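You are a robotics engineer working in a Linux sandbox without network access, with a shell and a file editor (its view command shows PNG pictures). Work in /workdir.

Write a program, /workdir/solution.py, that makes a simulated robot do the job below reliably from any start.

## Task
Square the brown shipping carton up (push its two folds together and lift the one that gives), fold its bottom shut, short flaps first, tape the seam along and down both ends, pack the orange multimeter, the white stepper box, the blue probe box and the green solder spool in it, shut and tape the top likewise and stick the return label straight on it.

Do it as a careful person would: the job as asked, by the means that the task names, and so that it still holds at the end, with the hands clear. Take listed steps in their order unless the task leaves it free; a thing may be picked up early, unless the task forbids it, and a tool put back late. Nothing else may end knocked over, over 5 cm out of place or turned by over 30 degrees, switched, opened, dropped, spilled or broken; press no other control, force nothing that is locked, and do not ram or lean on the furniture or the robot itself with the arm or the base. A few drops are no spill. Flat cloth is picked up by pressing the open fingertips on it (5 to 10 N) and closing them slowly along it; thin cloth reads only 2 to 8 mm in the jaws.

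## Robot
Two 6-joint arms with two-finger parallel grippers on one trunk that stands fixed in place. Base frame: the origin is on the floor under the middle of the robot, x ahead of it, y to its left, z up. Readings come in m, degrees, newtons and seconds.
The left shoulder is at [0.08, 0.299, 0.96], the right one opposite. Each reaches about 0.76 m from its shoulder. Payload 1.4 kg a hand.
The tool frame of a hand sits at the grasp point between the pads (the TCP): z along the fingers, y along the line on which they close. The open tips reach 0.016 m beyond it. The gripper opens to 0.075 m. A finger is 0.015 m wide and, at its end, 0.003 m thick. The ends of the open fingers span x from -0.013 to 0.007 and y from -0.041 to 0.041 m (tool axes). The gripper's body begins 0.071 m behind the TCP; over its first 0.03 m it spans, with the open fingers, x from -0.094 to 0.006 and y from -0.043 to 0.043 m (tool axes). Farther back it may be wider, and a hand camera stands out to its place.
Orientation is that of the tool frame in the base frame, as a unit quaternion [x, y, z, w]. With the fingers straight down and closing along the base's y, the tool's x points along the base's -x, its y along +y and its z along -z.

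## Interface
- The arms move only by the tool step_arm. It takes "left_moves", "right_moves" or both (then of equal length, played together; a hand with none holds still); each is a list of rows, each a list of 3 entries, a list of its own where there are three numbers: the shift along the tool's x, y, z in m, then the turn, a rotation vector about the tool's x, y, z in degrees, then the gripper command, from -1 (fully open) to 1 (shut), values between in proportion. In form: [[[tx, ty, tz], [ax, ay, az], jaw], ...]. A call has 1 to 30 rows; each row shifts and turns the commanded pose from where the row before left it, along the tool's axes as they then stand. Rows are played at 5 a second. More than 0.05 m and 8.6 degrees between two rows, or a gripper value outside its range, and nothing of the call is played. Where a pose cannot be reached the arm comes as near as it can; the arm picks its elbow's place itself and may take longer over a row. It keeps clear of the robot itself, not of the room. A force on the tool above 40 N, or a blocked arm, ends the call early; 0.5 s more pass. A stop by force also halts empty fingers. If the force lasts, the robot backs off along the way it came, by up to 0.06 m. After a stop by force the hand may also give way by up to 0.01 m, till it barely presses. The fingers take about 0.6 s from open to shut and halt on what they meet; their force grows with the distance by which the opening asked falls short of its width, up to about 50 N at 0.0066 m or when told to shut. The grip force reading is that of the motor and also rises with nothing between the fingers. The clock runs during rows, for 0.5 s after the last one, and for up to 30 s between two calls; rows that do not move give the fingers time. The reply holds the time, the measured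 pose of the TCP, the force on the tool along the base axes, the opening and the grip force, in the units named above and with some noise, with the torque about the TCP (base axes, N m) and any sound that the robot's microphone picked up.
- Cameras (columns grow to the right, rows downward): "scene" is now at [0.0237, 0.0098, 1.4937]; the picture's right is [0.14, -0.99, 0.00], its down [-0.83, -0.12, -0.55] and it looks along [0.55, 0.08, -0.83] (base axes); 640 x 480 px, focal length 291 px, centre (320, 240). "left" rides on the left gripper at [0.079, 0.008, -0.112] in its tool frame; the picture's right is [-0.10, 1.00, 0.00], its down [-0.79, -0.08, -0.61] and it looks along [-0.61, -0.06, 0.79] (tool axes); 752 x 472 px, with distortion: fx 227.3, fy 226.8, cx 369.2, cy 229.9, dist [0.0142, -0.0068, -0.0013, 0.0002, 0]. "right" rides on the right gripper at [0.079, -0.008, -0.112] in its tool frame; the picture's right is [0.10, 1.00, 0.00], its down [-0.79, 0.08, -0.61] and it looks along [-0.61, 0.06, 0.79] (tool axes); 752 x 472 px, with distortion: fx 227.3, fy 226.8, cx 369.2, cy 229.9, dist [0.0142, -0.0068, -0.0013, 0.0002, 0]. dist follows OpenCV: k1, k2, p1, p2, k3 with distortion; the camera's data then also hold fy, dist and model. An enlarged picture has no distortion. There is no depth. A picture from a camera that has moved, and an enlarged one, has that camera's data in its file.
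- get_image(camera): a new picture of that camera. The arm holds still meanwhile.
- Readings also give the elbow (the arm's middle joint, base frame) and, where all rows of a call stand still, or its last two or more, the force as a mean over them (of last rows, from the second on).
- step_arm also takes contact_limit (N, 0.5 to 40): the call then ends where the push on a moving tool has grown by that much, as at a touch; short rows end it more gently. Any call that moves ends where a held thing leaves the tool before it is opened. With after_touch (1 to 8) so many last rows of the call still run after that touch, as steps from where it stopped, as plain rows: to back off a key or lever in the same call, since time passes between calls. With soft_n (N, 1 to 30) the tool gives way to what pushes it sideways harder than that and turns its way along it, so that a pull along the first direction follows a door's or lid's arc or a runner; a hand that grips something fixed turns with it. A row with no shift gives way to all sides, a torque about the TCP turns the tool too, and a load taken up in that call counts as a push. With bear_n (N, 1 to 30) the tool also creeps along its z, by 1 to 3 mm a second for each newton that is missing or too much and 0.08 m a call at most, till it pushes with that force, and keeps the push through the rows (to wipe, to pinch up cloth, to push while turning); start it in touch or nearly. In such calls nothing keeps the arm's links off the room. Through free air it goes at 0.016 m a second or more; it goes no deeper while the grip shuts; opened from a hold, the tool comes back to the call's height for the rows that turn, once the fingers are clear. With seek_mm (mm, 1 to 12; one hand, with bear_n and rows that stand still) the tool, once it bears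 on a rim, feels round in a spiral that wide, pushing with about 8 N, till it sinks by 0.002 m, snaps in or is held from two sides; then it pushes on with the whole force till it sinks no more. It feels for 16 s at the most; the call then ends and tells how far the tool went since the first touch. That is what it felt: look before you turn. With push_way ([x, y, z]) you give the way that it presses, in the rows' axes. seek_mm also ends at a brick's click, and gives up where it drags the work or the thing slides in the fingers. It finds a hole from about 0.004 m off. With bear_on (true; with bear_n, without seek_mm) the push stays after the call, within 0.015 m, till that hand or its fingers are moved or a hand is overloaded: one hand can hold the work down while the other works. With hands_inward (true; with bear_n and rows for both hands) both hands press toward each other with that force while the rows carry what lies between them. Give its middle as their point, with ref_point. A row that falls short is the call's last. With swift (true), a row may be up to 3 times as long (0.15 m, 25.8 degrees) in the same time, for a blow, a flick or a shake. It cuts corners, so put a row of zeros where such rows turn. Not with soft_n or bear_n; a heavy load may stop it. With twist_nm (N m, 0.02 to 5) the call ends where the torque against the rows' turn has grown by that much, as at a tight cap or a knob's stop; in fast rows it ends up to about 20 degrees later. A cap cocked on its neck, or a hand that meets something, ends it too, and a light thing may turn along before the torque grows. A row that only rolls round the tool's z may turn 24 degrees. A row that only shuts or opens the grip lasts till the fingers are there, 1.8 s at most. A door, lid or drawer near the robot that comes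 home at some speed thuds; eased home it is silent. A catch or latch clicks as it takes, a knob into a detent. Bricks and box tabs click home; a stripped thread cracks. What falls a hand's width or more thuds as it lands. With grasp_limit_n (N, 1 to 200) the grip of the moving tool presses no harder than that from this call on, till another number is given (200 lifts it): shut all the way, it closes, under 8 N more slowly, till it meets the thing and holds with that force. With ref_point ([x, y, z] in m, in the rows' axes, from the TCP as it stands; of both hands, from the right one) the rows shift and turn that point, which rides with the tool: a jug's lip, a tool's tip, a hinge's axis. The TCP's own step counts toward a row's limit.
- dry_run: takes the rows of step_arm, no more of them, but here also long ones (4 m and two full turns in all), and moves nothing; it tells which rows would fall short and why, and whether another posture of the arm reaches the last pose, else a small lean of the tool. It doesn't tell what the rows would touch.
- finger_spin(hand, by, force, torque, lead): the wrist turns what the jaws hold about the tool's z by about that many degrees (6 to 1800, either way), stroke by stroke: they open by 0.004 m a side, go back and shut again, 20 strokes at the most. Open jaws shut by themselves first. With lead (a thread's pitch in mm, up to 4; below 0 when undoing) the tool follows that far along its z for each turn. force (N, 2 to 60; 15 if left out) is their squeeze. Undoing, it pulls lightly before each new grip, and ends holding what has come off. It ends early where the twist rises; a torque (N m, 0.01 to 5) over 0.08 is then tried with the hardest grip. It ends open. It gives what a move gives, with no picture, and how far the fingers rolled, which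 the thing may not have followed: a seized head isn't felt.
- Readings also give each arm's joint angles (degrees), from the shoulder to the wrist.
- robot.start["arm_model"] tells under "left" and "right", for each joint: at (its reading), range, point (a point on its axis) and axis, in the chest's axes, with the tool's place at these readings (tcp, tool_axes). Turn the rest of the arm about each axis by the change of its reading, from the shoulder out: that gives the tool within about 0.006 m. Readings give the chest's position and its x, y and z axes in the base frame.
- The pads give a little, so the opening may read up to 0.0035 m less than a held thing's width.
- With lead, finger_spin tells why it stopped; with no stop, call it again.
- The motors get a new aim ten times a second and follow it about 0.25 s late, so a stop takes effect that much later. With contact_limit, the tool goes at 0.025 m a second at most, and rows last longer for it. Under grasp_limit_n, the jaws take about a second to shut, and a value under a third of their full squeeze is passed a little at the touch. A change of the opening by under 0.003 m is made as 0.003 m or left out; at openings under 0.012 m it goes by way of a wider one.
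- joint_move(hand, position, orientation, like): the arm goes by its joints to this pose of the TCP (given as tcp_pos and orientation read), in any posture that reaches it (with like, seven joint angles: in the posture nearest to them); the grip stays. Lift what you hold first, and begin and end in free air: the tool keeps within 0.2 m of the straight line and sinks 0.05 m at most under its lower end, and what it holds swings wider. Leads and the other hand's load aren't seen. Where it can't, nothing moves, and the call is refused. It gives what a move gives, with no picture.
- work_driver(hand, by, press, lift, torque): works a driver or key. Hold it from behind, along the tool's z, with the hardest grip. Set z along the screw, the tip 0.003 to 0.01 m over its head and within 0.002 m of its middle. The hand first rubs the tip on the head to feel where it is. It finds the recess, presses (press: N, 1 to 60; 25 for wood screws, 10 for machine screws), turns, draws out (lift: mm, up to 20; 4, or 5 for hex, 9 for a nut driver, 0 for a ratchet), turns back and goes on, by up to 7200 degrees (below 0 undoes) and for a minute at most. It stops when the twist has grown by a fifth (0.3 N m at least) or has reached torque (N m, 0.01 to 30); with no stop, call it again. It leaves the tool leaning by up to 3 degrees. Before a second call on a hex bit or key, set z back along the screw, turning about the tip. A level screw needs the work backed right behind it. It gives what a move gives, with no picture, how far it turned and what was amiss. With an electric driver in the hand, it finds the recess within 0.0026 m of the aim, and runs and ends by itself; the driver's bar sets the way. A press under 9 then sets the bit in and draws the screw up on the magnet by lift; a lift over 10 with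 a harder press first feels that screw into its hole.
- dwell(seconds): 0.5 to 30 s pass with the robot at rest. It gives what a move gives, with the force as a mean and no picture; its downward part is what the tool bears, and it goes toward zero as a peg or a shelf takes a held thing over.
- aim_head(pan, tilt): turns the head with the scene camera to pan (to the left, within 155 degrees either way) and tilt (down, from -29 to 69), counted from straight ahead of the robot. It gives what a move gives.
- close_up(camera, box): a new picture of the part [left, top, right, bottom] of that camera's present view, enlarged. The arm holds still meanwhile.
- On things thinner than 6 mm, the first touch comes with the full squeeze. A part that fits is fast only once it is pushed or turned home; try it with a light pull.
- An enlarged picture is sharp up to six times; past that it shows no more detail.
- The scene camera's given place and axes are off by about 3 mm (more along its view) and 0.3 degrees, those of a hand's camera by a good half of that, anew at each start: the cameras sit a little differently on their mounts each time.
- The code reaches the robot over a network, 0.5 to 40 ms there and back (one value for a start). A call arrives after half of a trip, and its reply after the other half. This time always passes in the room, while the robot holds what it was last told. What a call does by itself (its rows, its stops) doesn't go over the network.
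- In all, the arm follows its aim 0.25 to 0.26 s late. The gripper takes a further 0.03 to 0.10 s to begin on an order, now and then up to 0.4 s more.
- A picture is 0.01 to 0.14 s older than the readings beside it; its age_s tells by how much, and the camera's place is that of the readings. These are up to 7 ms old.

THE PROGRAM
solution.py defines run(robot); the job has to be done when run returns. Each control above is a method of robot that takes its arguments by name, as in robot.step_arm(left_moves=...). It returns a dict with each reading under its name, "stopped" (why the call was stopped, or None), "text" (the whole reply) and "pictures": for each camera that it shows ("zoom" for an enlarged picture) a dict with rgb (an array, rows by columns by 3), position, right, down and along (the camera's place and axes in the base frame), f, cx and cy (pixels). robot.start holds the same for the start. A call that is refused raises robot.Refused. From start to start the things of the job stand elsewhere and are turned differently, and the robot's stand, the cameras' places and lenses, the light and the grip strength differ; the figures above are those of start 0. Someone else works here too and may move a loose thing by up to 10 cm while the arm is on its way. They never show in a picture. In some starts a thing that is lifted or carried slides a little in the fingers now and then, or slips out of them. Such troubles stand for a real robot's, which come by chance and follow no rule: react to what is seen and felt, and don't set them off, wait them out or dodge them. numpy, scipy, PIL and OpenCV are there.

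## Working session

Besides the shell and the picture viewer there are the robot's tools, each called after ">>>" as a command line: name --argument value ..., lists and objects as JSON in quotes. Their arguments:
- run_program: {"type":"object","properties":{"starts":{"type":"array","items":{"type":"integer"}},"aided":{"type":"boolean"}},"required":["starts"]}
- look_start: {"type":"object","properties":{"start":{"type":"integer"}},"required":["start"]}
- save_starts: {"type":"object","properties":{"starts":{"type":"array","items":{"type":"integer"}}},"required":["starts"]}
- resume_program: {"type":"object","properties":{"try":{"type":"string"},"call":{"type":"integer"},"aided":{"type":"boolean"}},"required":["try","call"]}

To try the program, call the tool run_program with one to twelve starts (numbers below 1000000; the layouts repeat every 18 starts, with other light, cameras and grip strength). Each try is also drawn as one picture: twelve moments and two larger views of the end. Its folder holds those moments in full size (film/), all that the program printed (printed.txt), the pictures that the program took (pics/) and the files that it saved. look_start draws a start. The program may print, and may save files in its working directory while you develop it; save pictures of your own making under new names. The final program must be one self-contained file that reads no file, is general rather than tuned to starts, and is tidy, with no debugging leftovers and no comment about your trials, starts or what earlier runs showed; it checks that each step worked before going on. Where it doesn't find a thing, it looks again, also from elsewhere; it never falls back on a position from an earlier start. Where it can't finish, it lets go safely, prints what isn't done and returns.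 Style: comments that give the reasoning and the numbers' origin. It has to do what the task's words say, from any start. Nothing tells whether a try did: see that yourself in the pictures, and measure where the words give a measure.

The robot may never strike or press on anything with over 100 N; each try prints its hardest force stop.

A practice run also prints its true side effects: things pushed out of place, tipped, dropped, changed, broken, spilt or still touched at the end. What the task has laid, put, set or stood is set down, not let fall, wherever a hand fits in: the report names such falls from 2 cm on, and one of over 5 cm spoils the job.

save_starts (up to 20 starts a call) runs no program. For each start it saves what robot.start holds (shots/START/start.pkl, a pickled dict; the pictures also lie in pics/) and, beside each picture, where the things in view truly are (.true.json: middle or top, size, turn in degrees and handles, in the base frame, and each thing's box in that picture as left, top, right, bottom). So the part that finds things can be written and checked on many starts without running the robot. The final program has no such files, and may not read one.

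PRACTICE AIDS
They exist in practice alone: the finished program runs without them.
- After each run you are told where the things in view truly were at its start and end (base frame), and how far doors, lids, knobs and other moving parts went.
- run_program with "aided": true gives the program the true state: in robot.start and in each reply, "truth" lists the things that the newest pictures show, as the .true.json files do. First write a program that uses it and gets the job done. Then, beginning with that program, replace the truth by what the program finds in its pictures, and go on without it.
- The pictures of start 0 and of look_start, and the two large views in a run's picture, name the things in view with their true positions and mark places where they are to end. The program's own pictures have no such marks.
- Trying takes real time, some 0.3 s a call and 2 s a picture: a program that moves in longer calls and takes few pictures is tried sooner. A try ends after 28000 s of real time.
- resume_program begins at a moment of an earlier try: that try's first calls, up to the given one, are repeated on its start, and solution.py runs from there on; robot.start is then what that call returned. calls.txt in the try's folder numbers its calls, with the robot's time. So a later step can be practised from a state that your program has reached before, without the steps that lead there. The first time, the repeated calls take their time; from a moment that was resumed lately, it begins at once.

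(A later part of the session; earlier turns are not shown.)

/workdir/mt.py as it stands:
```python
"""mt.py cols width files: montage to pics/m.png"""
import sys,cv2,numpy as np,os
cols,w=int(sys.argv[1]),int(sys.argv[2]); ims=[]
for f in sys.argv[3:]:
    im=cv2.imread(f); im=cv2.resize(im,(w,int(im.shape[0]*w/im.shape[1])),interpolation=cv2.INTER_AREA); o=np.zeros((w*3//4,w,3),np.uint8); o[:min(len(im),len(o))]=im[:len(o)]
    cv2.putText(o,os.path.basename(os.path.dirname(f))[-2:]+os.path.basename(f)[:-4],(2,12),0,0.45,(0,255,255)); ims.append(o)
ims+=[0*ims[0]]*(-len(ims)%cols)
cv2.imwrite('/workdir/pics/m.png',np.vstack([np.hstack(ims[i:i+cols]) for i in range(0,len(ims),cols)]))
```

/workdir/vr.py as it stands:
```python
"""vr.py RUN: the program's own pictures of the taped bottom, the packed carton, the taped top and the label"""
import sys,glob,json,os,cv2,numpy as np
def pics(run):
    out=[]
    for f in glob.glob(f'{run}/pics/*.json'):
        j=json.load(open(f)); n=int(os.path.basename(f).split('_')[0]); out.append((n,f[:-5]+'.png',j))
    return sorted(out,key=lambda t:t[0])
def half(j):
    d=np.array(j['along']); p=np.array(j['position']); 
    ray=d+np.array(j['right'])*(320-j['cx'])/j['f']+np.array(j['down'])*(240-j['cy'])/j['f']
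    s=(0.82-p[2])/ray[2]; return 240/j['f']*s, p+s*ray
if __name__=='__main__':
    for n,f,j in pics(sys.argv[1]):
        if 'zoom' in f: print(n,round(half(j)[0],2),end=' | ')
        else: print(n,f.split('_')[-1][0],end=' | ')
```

View /workdir/runs/174_start77/film.png

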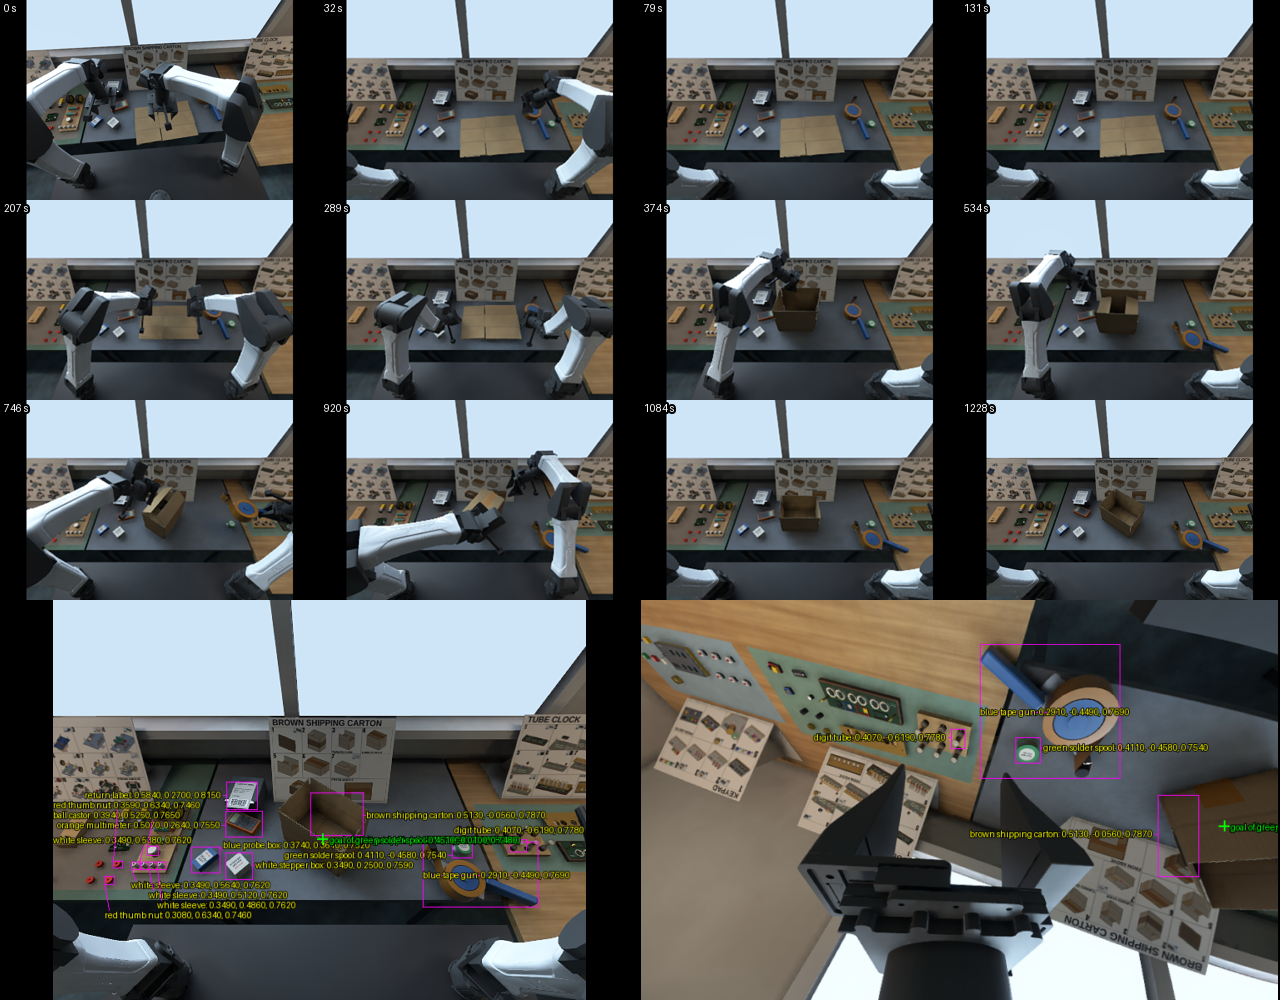

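```bash
cd /workdir && ls runs/174_start77/pics | grep -E "^(557|562|565|580|585|599|602)_.*(png|jpg)"; python3 mt.py 3 420 $(ls runs/174_start77/pics/{557,562,565,580,585,599}_*.png runs/174_start77/pics/{557,562,565,580,585,599}_*.jpg 2>/dev/null); cat src/things.py src/route.py
```

```text
557_zoom.png
562_left.png
565_left.png
580_left.png
585_left.png
599_zoom.png
602_zoom.png
from carton import *

# ---- The other things' models ----------------------------------------------------------------------------------------

# Sizes in m, measured on the things: the first is the one that the jaws span.
ITEMS = {"multimeter": (0.056, 0.11, 0.031), "stepper box": (0.052, 0.052, 0.038),
         "probe box": (0.04, 0.07, 0.024), "spool": (0.052, 0.052, 0.028)}
LABEL_LENGTH, LABEL_WIDTH, FEEDER_HEIGHT = 0.114, 0.076, 0.075
# The tape gun's frame is in the middle of its handle: x towards the roller, z along the roller's axis.
HANDLE_WIDTH, ROLLER, ROLLER_RADIUS = 0.022, vec(0.229, -0.033, 0), 0.012
ROLL, ROLL_RADIUS = vec(0.123, 0.027, 0), 0.054


def patch(T, height, length, width, rounding=0.0):
    return Block("patch", T @ pose(height * UP), (length, width, 0), rounding)


class Fixed:
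    def __init__(self, *blocks):
        self.parts = list(blocks)

    def blocks(self):
        return self.parts


@dataclass
class Loose:
    """A thing that lies on the table. Its marks, painted in their order, show where it has its colour (1) or not (0)."""
    x: float
    y: float
    yaw: float
    height = 0.0

    @property
    def T(self):
        return pose((self.x, self.y, TABLE + self.height), rot(UP, self.yaw))


@dataclass
class Item(Loose):
    """One of the four things to be packed."""
    name: str = ""
    size: tuple = ()

    def blocks(self):
        return [Block(self.name, self.T @ pose(self.size[2] / 2 * UP), self.size, self.size[0] / 2 * (self.name == "spool"))]

    @property
    def colour(self):
        return {"multimeter": "orange", "stepper box": "white", "probe box": "blue", "spool": "green"}[self.name]

    @property
    def turns(self):
        """It looks the same when turned by this much."""
        return {"multimeter": 180, "stepper box": 90, "probe box": 180, "spool": 0}[self.name]

    def marks(self):
        T, (length, width, height) = self.T, self.size
        if self.name == "multimeter":
            return [(Block("case", T @ pose(0.0135 * UP), (length, width, 0.023), 0.005), 1), (patch(T, 0.027, 0.047, 0.101), 0)]
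        if self.name == "probe box":
            return [(self.blocks()[0], 1), (patch(T, height, 0.034, 0.042), 0)]
        if self.name == "spool":
            return [(patch(T, 0.002, length, width, length / 2), 1),
                    (Block("wire", T @ pose(height / 2 * UP), (0.045, 0.045, 0.024), 0.0225), 0),
                    (patch(T, height, length, width, length / 2), 1), (patch(T, height, 0.034, 0.034, 0.017), 0)]
        return [(patch(T, height, length, width), 1)]


class Feeder(Loose):
    """Its frame is in the middle of the label, with x away from the end that juts out."""
    height, colour, turns = FEEDER_HEIGHT, "white", 180

    def marks(self):
        return [(patch(self.T, 0, LABEL_LENGTH, LABEL_WIDTH), 1)]

    def blocks(self):
        # The label comes off on whatever brushes it, so it counts as a centimetre larger all round.
        return [Block("label", self.T, vec(LABEL_LENGTH, LABEL_WIDTH, 0) + 0.02),
                Block("feeder", self.T @ pose((0.026, 0, -FEEDER_HEIGHT / 2)), (0.118, 0.12, FEEDER_HEIGHT), 0.006)]


def gun_blocks(T):
    return [Block("roll", T @ pose(ROLL), (2 * ROLL_RADIUS, 2 * ROLL_RADIUS, 0.054), ROLL_RADIUS),
            Block("handle", T, (0.125, HANDLE_WIDTH, 0.028)), Block("head", T @ pose((0.21, -0.02, 0)), (0.07, 0.05, 0.056))]


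def gun_marks(T):
    roll, handle, _ = gun_blocks(T)
    return [(handle, 1), (roll, 0), (patch(roll.T, 0.025, 0.073, 0.073, 0.0365), 1)]


class Gun(Loose):
    """It lies on the flat of its roll."""
    height, colour, turns = 0.031, "blue", 360

    def marks(self):
        return gun_marks(self.T)

    def blocks(self):
        return gun_blocks(self.T)


class Leaflet(Loose):
    """A board that leans back by 28 degrees; its frame is in the middle of its foot."""
    colour, turns = "foot", 360

    def blocks(self):
        return [Block("leaflet", self.T @ pose(R=rot(LEFT, 28)) @ pose((0.002, 0, 0.15)), (0.004, 0.42, 0.3)),
                Block("prop", self.T @ pose((0.1, 0, 0.01)), (0.19, 0.42, 0.02))]

    def marks(self):
        return [(patch(self.T, 0, 0.012, 0.42), 1)]


def apart(thing, blocks):
    """The gap between a thing and the nearest of the blocks, from the corners of either."""
    def corners(blocks):
        return np.pad(np.vstack([block.corners for block in blocks]), ((0, 0), (0, 1)))

    own = thing.blocks()
    return min(clearance(corners(own), blocks), clearance(corners(blocks), own))


def on_top(world, *skip):
    """The blocks of all that stands on the table."""
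    return [block for name, thing in world.items() if name not in ("table", *skip) for block in thing.blocks()]
from things import *

# ---- Ways through free air -------------------------------------------------------------------------------------------


def other(hand):
    return "left" if hand == "right" else "right"


class Room:
    """What one arm, and the thing in its hand, has to keep clear of just now."""

    def __init__(self, rig, hand, width=None, skip=()):
        self.hand, self.arm = hand, rig.arm[hand]
        load = [self.arm.load] * (self.arm.held not in skip)
        self.own = np.vstack([hand_balls(hand, rig.width(hand) if width is None else width), *load])
        self.blocks = [block for name, thing in rig.world.items() if name not in skip for block in thing.blocks()]
        self.blocks.append(Block("the plate that bears the arms", pose(0.8 * UP), (0.33, 0.76, 0.19)))
        second = other(hand)
        self.second = arm_balls(second, rig.goal(second), np.vstack([hand_balls(second, rig.width(second)), rig.arm[second].load]))

    def gap(self, T):
        balls = arm_balls(self.hand, T, self.own)
        apart = cdist(balls[:, :3], self.second[:, :3]) - balls[:, 3:] - self.second[:, 3]
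        return min(clearance(balls, self.blocks), apart.min())


def joint_path(arm, postures):
    """Tool poses along straight lines in joint space, about 0.025 m or 5 degrees apart."""
    path = []
    for a, b in zip(postures, postures[1:]):
        count = 1 + int(np.max(np.abs(b - a) / (3, 3, 3, 5, 5, 6)))
        path += [arm.true_pose(q, 0) for q in np.linspace(a, b, count + 1)[1:]]
    return path


def travel(rig, hand, T, jaw=None, speed=0.045, wanted=0.035):
    """A long way through free air. Tipping the whole arm back about its shoulder, or lifting the hand at both ends,
    takes it over what is in the way, and drawing the elbow in takes it round; all are used as little as will do."""
    def via(E, lift, back, drawn_in):
        q = arm.joints_for(shifted(E, lift * UP)) + vec(0, -back - drawn_in, drawn_in, 0, 0, 0)
        return np.clip(q, JOINT_LOW + 3, JOINT_HIGH - 3)

    arm = rig.arm[hand]
    T = arm.eased(T)
    need(arm.margin(T) > -2, "a pose is out of the %s arm's reach" % hand)
    room = Room(rig, hand)
    ends = room.gap(arm.goal), room.gap(T)
    best = (-np.inf, None)
    detours = product((0, 8, 18, 30), (0, 8, 18, 30), (0, 30), (0, 0.07, 0.14))
    for first, last, drawn_in, lift in sorted(detours, key=lambda detour: vec(1, 1, 1, 300) @ detour):
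        vias = via(arm.goal, lift, first, drawn_in), via(T, lift, last, drawn_in)
        path = joint_path(arm, [arm.joints_for(arm.goal), *vias, arm.joints_for(T)])
        score = np.inf
        for P in path:
            # Near either end the gap need only grow with the distance from that end.
            due = min(wanted, *(gap - 0.003 + 0.3 * np.linalg.norm(P[:3, 3] - E[:3, 3]) for gap, E in zip(ends, (arm.goal, T))))
            score = min(score, room.gap(P) - due)
            if score < best[0]:
                break
        if score > best[0]:
            best = (score, path)
        if score >= 0:
            break
    need(best[0] > -0.02, "the %s arm finds no free way" % hand)
    rig.move({hand: best[1]}, None if jaw is None else {hand: jaw}, speed=speed, turn=speed * 180, push={hand: NO_PUSH})
    # In free air friction keeps no joint more than 3 degrees behind its command.
    if np.abs(rig.lag(hand) - arm.bend).max() > 5:
        rig.go_to_aim(hand)


def draw_back(rig, hand, shift, **options):
    """Shift an empty hand, pitched if need be: near the arm's full stretch friction reads as a large force."""
    rig.move({hand: rig.arm[hand].eased(shifted(rig.goal(hand), shift), 14)}, **options)


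def parked(hand):
    """High and to the side, out of the head camera's view of the table."""
    return pose((0.24, SIDE[hand] * 0.56, 1.06), axes((0.3, SIDE[hand] * 0.3, -1), (-1, 0, 0)))


def park(rig, *hands):
    for hand in hands:
        if not np.allclose(rig.goal(hand), parked(hand), atol=0.01):
            travel(rig, hand, parked(hand))
            # A stop leaves the robot's own aim up to two degrees from the one that is noted here.
            rig.go_to_aim(hand)


def best_way(rig, ways, width=0.0, skip=(), enough=(12, 0.012)):
    """Of the ways (cost, hand, poses, result), the one that best keeps the joints off their limits and the arm off
    other things: a degree or a millimetre short of enough counts as one unit of cost. None if there is none."""
    rooms = {hand: Room(rig, hand, width, skip) for hand in HANDS}
    best = (np.inf, None)
    for cost, hand, poses, result in sorted(ways, key=lambda way: way[0]):
        if cost >= best[0]:
            break
        margin = min(rig.arm[hand].margin(T) for T in poses)
        cost += max(0, enough[0] - margin)
        if margin > 0 and cost < best[0]:
            gap = min(rooms[hand].gap(T) for T in poses)
            cost += 1000 * max(0, enough[1] - gap)
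            if gap > 0.002 and cost < best[0]:
                best = (cost, result)
    return best[1]
```

View /workdir/pics/m.png

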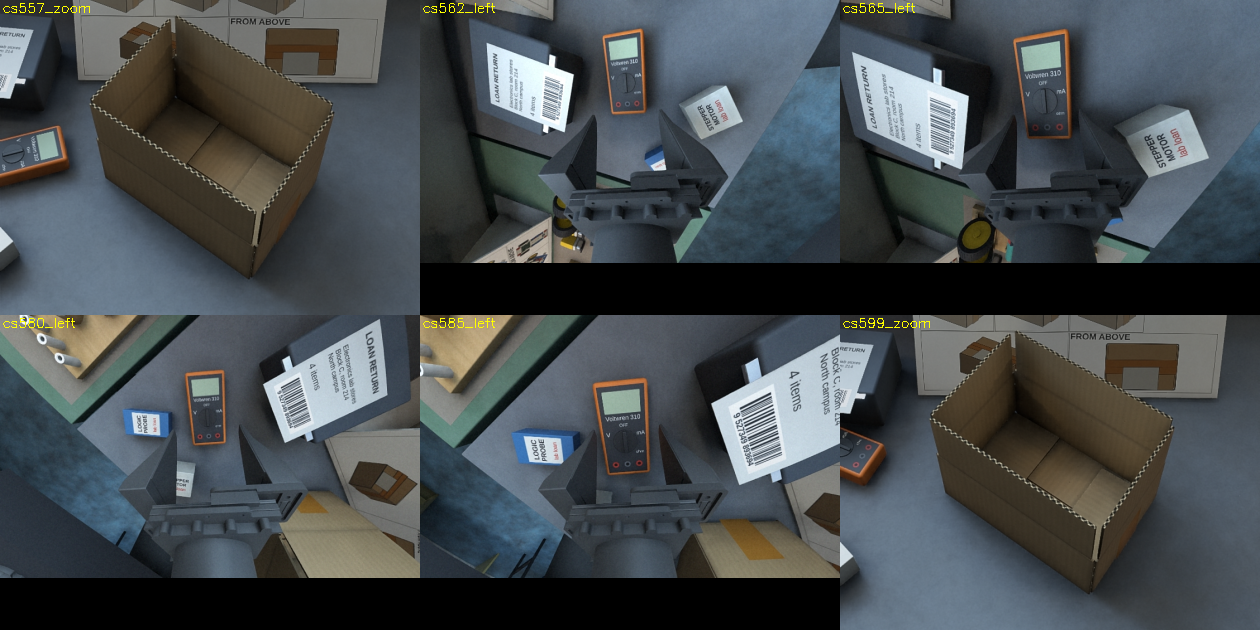

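```bash
cd /workdir && python3 vr.py runs/174_start80 | tr '|' '\n' | awk '$1>590 && $1<790' | tr '\n' '|'; echo; sed -n 1,110p src/shape.py; cat tv1.py | head -30; cat d.sh
```

```text
 591 0.18 | 596 l | 599 l | 602 l | 605 0.16 | 611 l | 614 l | 617 l | 620 0.16 | 625 l | 631 l | 637 0.25 | 638 0.25 | 639 0.16 | 640 0.18 | 645 l | 648 l | 652 l | 656 l | 662 l | 665 l | 669 l | 672 l | 678 0.25 | 679 0.25 | 680 0.16 | 681 0.18 | 684 l | 688 l | 692 l | 695 l | 701 l | 704 l | 707 l | 710 l | 714 0.25 | 733 0.25 | 734 0.25 | 735 0.16 | 736 0.18 | 740 l | 746 l | 751 0.25 | 764 0.25 | 765 0.25 | 766 0.16 | 767 0.18 | 770 0.25 | 781 0.18 | 788 0.18 |
from find import *

# ---- Squaring, raising and turning the carton ------------------------------------------------------------------------


def note(rig, **changes):
    """Tell the world model what has just been done to the carton."""
    rig.world["carton"] = replace(rig.world["carton"], **changes)
    return rig.world["carton"]


def work_place(rig, ahead, left, yaw):
    return dict(x=rig.place[0] + ahead, y=rig.place[1] + left, yaw=yaw)


def taping_place(rig):
    """The seam points at the right arm's wrist here, so that the gun can follow it with its handle upright."""
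    return work_place(rig, 0, 0, 55.0)


def tumble_place(rig):
    """Where the carton is turned over: far enough out for level hands, short of the leaflet."""
    return dict(x=min(0.5, rig.world["leaflet"].x - 0.1), y=-0.02, yaw=0.0)


def between(box, place, share):
    return replace(box, **{key: getattr(box, key) + share * (value - getattr(box, key)) for key, value in place.items()})


def middle(box):
    return box.T @ pose(-WALL / 2 * UP)


def tumbled(box, pitch, depth, lift):
    """The middle of a carton that is pitched forwards and would, without the lift, just touch the table."""
    low = depth * abs(np.cos(np.radians(pitch))) + (HALF_W + CARD / 2) * abs(np.sin(np.radians(pitch)))
    return pose((box.x, box.y, TABLE + low + lift), rot(UP, box.yaw) @ rot(LEFT, pitch))


def hover(rig, plan):
    """Bring the hands to the poses and openings that plan(carton) gives. The carton may be moved meanwhile."""
    for _ in range(4):
        poses = plan(rig.world["carton"])
        for hand, (T, width) in poses.items():
            rig.arm[hand].push_at = TIP
            travel(rig, hand, T, jaw_for(width))
        if not carton_moved(rig):
            return rig.world["carton"]
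        park(rig, *poses)
        see_carton(rig)
    raise Failed("the carton does not stay in its place")


def pinch(rig, hand, grasp, back, opening=0.04):
    """Take a flap between the jaws at grasp(carton), coming in against back (in the carton's axes)."""
    box = hover(rig, lambda box: {hand: (shifted(grasp(box), box.way(*back)), opening)})
    rig.reach({hand: grasp(box)}, speed=0.015)
    need(0.0012 < rig.shut(hand) < 0.006, "the %s hand has missed its flap" % hand)
    return box


def let_go(rig, hand, back, opening=0.03):
    rig.press({hand: NO_PUSH}, 2)
    rig.open(hand, opening)
    draw_back(rig, hand, back, speed=0.02)


def lift_off(rig, hand, back):
    start = rig.goal(hand)
    rig.move({hand: [shifted(start, 0.003 * UP)] * 2}, push={hand: NO_PUSH})
    rig.move({hand: shifted(start, back)})


def slide(rig, hand, place):
    """Take the carton, held by a flap, across the table; 3 mm of lift keep its edges from catching."""
    box = rig.world["carton"]
    own = inv(box.T) @ rig.goal(hand)
    path = [between(box, place, share).T @ own for share in np.linspace(0, 1, 7)]
    rig.press({hand: NO_PUSH}, 2)
    rig.move({hand: [shifted(T, 0.003 * UP) for T in path] + path[-1:]}, speed=0.008, turn=3)
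    rig.settle(hand)
    note(rig, **place)
    return see_carton(rig)


# Squaring. The left fingertips stand on the table against the left fold; the upper tip of the slightly open right
# hand goes into the groove of the right fold, which is the one that can rise.
PRY_OPENING = 0.013
LEFT_FOLD = 0.1015  # from the middle of the wall that the carton lies on
SQUARE_ENOUGH = 22  # degrees of skew that the short flaps take out as they are folded in
FOLD_TIP = {"left": vec(0.005, -0.003, 0.016), "right": vec(0.005, PRY_OPENING / 2 + 0.003, 0.016)}


def seat(box):
    """A frame on the table under the middle of the wall that the carton lies on."""
    return pose((box.x, box.y, TABLE), rot(UP, box.yaw)) @ pose(-HALF_W * np.sin(np.radians(box.skew)) * LEFT)


def at_fold(S, hand, style, y, z):
    along, lean, tilt = style
    R = S[:3, :3] @ rot(AHEAD, -SIDE[hand] * lean) @ rot(LEFT, -tilt) @ axes(-UP, -AHEAD)
    return pose(apply(S, (along, y, z)) - R @ FOLD_TIP[hand], R)


def fold_arc(angle):
    """Where the right fingertip is (across, up) when the right wall has risen by this angle."""
    return vec(-0.108 - 0.15 * np.cos(np.radians(angle)), 0.0035 + 0.15 * np.sin(np.radians(angle)))


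def fold_start(box, hand):
from tr4 import *
def prep(run, lay):
    f=dict(cks(8))[lay]; rig=get(f)
    rig.overview=pic(sorted(glob.glob(run+'/pics/*scene.png'))[-1]); survey_table(rig)
    leaflet=rig.world['leaflet']
    rig.drawings = grown((tint(rig, rig.overview, "card", None) > 0) & painted(rig.overview, [(leaflet.blocks()[0], 1)]) | painted(rig.overview, leaflet.marks()), 1)
    return rig
def picture(rig,f):
    cam=pic(f)
    alike = [(block, 1) for name in ("gun", "multimeter") if name in rig.world for block in rig.world[name].blocks()]
    known = ~grown(painted(cam, alike), 6) & (carried_over(rig.drawings, rig.overview, cam) < 0.3)
    return cam, tint(rig, cam, "card", None) > 0, known
def show(p,box,text):
    cam,seen,known=p; im=cam.rgb[...,::-1].copy(); im[~seen]=im[~seen]//2; im[~known,0]=255
    cv2.drawContours(im,cv2.findContours(np.uint8(drawn(cam,box)),cv2.RETR_LIST,cv2.CHAIN_APPROX_NONE)[0],-1,(0,255,0),1)
    cv2.putText(im,text,(5,15),0,0.5,(0,255,255)); return im
if __name__=='__main__':
    run='runs/169_start70'; rig=prep(run,70%18); print(brief(rig.world['carton']))
    ims=[]
    for n in (573,575):
        p=picture(rig,f'{run}/pics/{n}_zoom.png'); place=work_place(rig,-0.015,0.03,0.0)
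        for lying in (False,True):
            a,b=fit_carton(p,Carton(**place,lying=lying,under=90),('skew',)); print(n,round(a,2),brief(b)); ims.append(show(p,b,f'{a:.2f} '+brief(b)))
    cv2.imwrite('pics/m.png',np.vstack([np.hstack(ims[:2]),np.hstack(ims[2:])]))
#!/bin/bash
# ./d.sh 'python settings' [extra files]: dev build
cd /workdir; echo "$1" > exp/set.py; shift; ./b.sh devkit "$@" exp/set.py
```

```bash
cd /workdir && cat src/body.py; grep -n "def leaning" -A14 src/*.py; grep -n "    def " src/rig.py; cat src/devkit.py 2>/dev/null | head -90
```

```text
from rig import *

# ---- Shapes to keep apart --------------------------------------------------------------------------------------------

# One finger's outline in the tool frame, measured in side views of the hand: x, z and the thickness there.
FINGER = np.array([(0.005, 0.016, 0.003), (-0.008, 0.016, 0.003), (-0.03, -0.008, 0.008), (-0.06, -0.04, 0.018), (-0.095, -0.056, 0.022),
                   (-0.095, -0.071, 0.022), (0.005, -0.071, 0.022), (0.005, -0.053, 0.022), (0.005, -0.005, 0.007), (0.005, 0.016, 0.003)])


def beads(points, radius, gap):
    """Balls (x, y, z, radius) strung along a line of points."""
    points = np.asarray(points, float)
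    centres = np.vstack([np.linspace(a, b, 2 + int(np.linalg.norm(b - a) / gap)) for a, b in zip(points, points[1:])])
    return np.column_stack([centres, np.full(len(centres), radius)])


@cache
def hand_balls(hand, width):
    """The gripper as balls in the tool frame: fingers, plate, motor and camera."""
    parts = []
    for side in (1, -1):
        for out in (0, 1):
            parts.append(beads([(x, side * (width / 2 + out * thick), z) for x, z, thick in FINGER], 0.0, 0.012))
    plate = (-0.087, -0.036), (-0.002, -0.036), (-0.002, 0.036), (-0.087, 0.036), (-0.087, -0.036)
    parts.append(beads([(x, y, -0.079) for x, y in plate], 0.008, 0.012))
    parts.append(beads([(-0.044, 0, -0.1), (-0.044, 0, -0.175)], 0.033, 0.02))
    parts.append(beads([(-0.07, 0, -0.098), (-0.082, 0, -0.098)], 0.018, 0.02))
    parts.append(beads([(-0.01, 0, -0.124), (0.07, 0.008 * SIDE[hand], -0.124)], 0.005, 0.012))
    parts.append([(0.081, 0.008 * SIDE[hand], -0.121, 0.016)])
    return np.vstack(parts)


def moved_balls(T, balls):
    return np.column_stack([apply(T, balls[:, :3]), balls[:, 3]])


def arm_balls(hand, T, own):
    """The whole arm as balls in the base frame, with the tool, whose own balls are given, at T."""
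    frames = links(hand, solve_joints(hand, T)[0])
    wrist_motor = apply(frames[3], [(WRIST_LINK, 0, 0.04), (WRIST_LINK, 0, 0.07)])
    elbow, wrist = frames[2][:3, 3], frames[3][:3, 3]
    forearm, upper_arm = [apply(frames[2], (0.04, 0, FOREARM_RISE)), wrist], [frames[1][:3, 3], elbow]
    return np.vstack([moved_balls(T, own), beads(wrist_motor, 0.031, 0.03), beads(forearm, 0.04, 0.03), beads(upper_arm, 0.045, 0.04)])


class Block:
    """A box, its upright edges rounded if need be (as far as to a cylinder)."""

    def __init__(self, name, T, size, rounding=0.0):
        self.name, self.T, self.half, self.rounding = name, T, np.asarray(size, float) / 2, rounding
        reach = np.abs(T[:3, :3]) @ self.half
        self.low, self.high = T[:3, 3] - reach, T[:3, 3] + reach

    @cached_property
    def corners(self):
        turn = np.radians(np.arange(0, 360, 15) + 7.5) if self.rounding else np.radians((45, 135, 225, 315))
        round_ = np.column_stack([np.cos(turn), np.sin(turn)])
        flat = np.sign(round_) * (self.half[:2] - self.rounding) + self.rounding * round_
        return apply(self.T, np.column_stack([np.tile(flat, (2, 1)), np.repeat((-self.half[2], self.half[2]), len(flat))]))

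    def balls(self, T):
        """Its upright edges, as balls in the frame T."""
        return np.column_stack([apply(inv(T), self.corners), np.zeros(len(self.corners))])

    def distance(self, balls):
        d = np.abs(apply(inv(self.T), balls[:, :3])) - self.half
        flat = d[:, :2] + self.rounding
        d = np.column_stack([np.linalg.norm(np.maximum(flat, 0), axis=1) + np.minimum(flat.max(1), 0) - self.rounding, d[:, 2]])
        return np.linalg.norm(np.maximum(d, 0), axis=1) + np.minimum(d.max(1), 0) - balls[:, 3]


def clearance(balls, blocks, far=0.06):
    """The least gap between the balls and the blocks; gaps beyond far all count as that."""
    low, high = (balls[:, :3] - balls[:, 3:]).min(0) - far, (balls[:, :3] + balls[:, 3:]).max(0) + far
    return min([far] + [block.distance(balls).min() for block in blocks if (block.high > low).all() and (block.low < high).all()])
src/carton.py:66:def leaning(frame, tip, toward_y, toward_x=0.0, roll=0.0, own=TIP):
src/carton.py-67-    """A hand over tip (a base-frame point) with its jaws along the frame's x and its camera towards y, then rolled and leant."""
src/carton.py-68-    R = frame[:3, :3] @ rot(LEFT, toward_x) @ rot(AHEAD, -toward_y) @ axes(-UP, LEFT) @ rot(UP, roll)
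src/carton.py-69-    return pose(np.asarray(tip, float) - R @ own, R)
35:    def __init__(self, picture):
43:    def project(self, points):
47:    def own_rays(self, pixels):
52:    def rays(self, pixels):
55:    def on_plane(self, pixels, point, normal=UP):
59:    def at_height(self, pixels, z):
71:    def __init__(self, hand, aim):
79:    def empty(self):
82:    def hold(self, name, blocks, grasp):
86:    def true_pose(self, q, heading):
89:    def joints_for(self, T):
92:    def margin(self, T):
98:    def eased(self, T, spare=0):
107:    def command_for(self, T, push):
124:    def __init__(self, robot):
134:    def read(self, hand):
137:    def joints(self, hand):
140:    def lag(self, hand):
143:    def at(self, hand):
148:    def goal(self, hand):
151:    def miss(self, hand):
155:    def force(self, hand):
158:    def width(self, hand):
161:    def sounds(self):
166:    def is_free(self, hand):
171:    def move(self, paths, jaws=None, speed=0.03, turn=6.0, push=None, may_stop=False):
192:    def play(self, rows):
218:    def subdivide(paths, speed, turn):
229:    def restart(self, hand):
235:    def reach(self, paths, jaws=None, within=0.0015, **options):
243:    def settle(self, *hands, within=0.0015, tries=3):
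260:    def swing(self, hand, T):
267:    def go_to_aim(self, hand):
284:    def admits(self, hand, T):
290:    def shift_frame(self, shift):
296:    def press(self, pushes, rows=3, **options):
300:    def shut(self, hand):
305:    def open(self, hand, width):
312:    def look(self, name, box=None):
from main import *
import pickle, os, json, time, traceback
np.set_printoptions(precision=3, suppress=True, linewidth=170)
FROM, UNTIL, TRIES, SNAPS, VERBOSE = None, 99, 3, True, False
def log(*a):
    with open('log.txt', 'a') as f:
        f.write(' '.join(str(round(float(x), 4) if isinstance(x, (float, np.floating)) else x) for x in a) + '\n')
_print = print
def print(*a):
    _print(*a); log('  >>', *a)
class Counted:
    def __init__(self, robot, n=0, truth=None):
        self._r, self.n, self.start, self.Refused, self.truth = robot, n, robot.start, robot.Refused, truth or {}
        self._note(robot.start)
    def _note(self, r):
        for t in r.get('truth', []) or []:
            old = self.truth.get(t['name'])
            self.truth[t['name']] = dict(t, n=self.n)
    def __getattr__(self, name):
        f = getattr(self._r, name)
        def call(**kw):
            self.n += 1
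            r = f(**kw); self._note(r)
            if r.get('stopped'): log('  STOPPED call', self.n, where(), r['stopped'][:110])
            for line in r.get('text', '').split('\n'):
                if any(w in line.lower() for w in ('sound', 'short', 'heard', 'out of reach')) and name != 'dry_run' and (VERBOSE or line.strip(' ,').replace('rip', '').strip(' ,') != 'heard:'): log('  NOTE', self.n, where(), line[:60])
            return r
        return call
def where():
    skip = ('call', 'where', 'move', 'play', 'reach', 'settle', 'press', 'attempt', 'run', 'trial', '<lambda>', '<module>', 'wrapped', 'snap', 'log_step')
    return '/'.join([f'{x.name}:{x.lineno}' for x in traceback.extract_stack() if x.filename == where.__code__.co_filename and x.name not in skip][-2:])
class Pk(pickle.Pickler):
    def persistent_id(self, o): return o.__name__ if isinstance(o, type) and globals().get(o.__name__) is o and o.__module__ == Pk.__module__ else None
class Unpk(pickle.Unpickler):
    def persistent_load(self, n): return globals()[n]
def checkpoint(name, rig):
    robot, rig.robot = rig.robot, None
    with open(f'ck_{name}.pkl', 'wb') as f: Pk(f).dump(dict(n=robot.n, truth=robot.truth, rig=rig))
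    rig.robot = robot
def restore(robot, run, name):
    d = Unpk(open(f'/workdir/runs/{run}/ck_{name}.pkl', 'rb')).load(); d['rig'].world.pop('trunk', None)
    d['rig'].robot = Counted(robot, d['n'], d['truth'])
    for a in d['rig'].arm.values(): a.__dict__.setdefault('adrift', False)
    return d['rig']
def save(c, name):
    cv2.imwrite(f's_{name}.png', c.rgb[..., ::-1]); json.dump(dict(K=c.K.tolist(), T=c.T.tolist()), open(f's_{name}.json', 'w'))
    return c
def snap(rig, name, centre=None, half=0.2):
    if centre is None: centre = middle(rig.world['carton'])[:3, 3]
    return save(look_at(rig, np.asarray(centre, float), half), f'{rig.robot.n:04d}_{name}')
def hsnap(rig, name, hand):
    return save(rig.look(hand), f'{rig.robot.n:04d}_{name}')
def show(rig, label, hands=HANDS):
    log('   ', label, f'[{rig.robot.n}]', *[f"{h[0]}: p{rig.at(h)[:3,3]} miss{(rig.miss(h)*1000).round(1)} F{rig.force(h).round(0)} w{rig.width(h)}" for h in hands])
def true_carton(rig):
    o = ''
    for k, t in rig.robot.truth.items():
        if t['n'] != rig.robot.n: continue
        if 'now' in t and 'carton' in k and (abs(t['now']) > 3 or 'wall' in k) and k.split()[3:] not in (['back', 'wall'], ['right', 'wall']):
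            o += ''.join(w[0] for w in k.split()[3:]).upper().replace('F', 'f', 1 * ('front' in k))[:2] + f"={t['now']:.0f} "
        elif k == 'brown shipping carton': o = f"{t['centre']} y{t['yaw']:.0f} t{t['tilt']} " + o
    return o
def brief(b):
    if isinstance(b, Carton): return f"({b.x:.3f} {b.y:.3f} {b.yaw:.1f}) sk{b.skew:.1f}{' lying' * b.lying} f{b.far:.0f} n{b.near:.0f}"
    return f"({b.x:.3f} {b.y:.3f} {b.yaw:.1f})"
_see_carton = see_carton
def see_carton(rig, *a, **k):
    before = rig.world['carton']; b = _see_carton(rig, *a, **k)
    if VERBOSE or not same_place(before, b, 0.015): log('    see', rig.robot.n, where(), brief(before), '->', brief(b), '|', true_carton(rig))
    return b
_clear_hands = clear_hands
def clear_hands(rig):
    show(rig, 'at mishap'); snap(rig, 'mishap', half=0.26)
    for h in HANDS:
        if not np.allclose(rig.goal(h), parked(h), atol=0.01): hsnap(rig, 'mishap_' + h, h)
    log('    ', true_carton(rig))
    if TRIES == 1: raise Stop
    _clear_hands(rig)
_go_to_aim = Rig.go_to_aim
def go_to_aim(self, hand):
    before = self.lag(hand) - self.arm[hand].bend; _go_to_aim(self, hand)
    if 'swing' not in where() and np.abs(before - self.lag(hand) + self.arm[hand].bend).max() > 1.2: log('   resync', self.robot.n, where().split('/')[0], hand[0], (before - self.lag(hand) + self.arm[hand].bend).round(1))
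Rig.go_to_aim = go_to_aim
class Stop(Exception): pass
def after(rig, i): pass
def trial(robot):
    steps, first = job(), 0
    if FROM: rig, first = restore(robot, *FROM), int(FROM[1])
    else:
        rig = Rig(Counted(robot)); attempt(rig, "", get_bearings); attempt(rig, "", find_all)
```

```bash
cd /workdir && R=runs/174_start80/pics; python3 mt.py 4 376 $R/{596,599,602,611,614,617,625,631,645,648,652,656,684,688,707,710}_left.png
```

```text
(no output)
```

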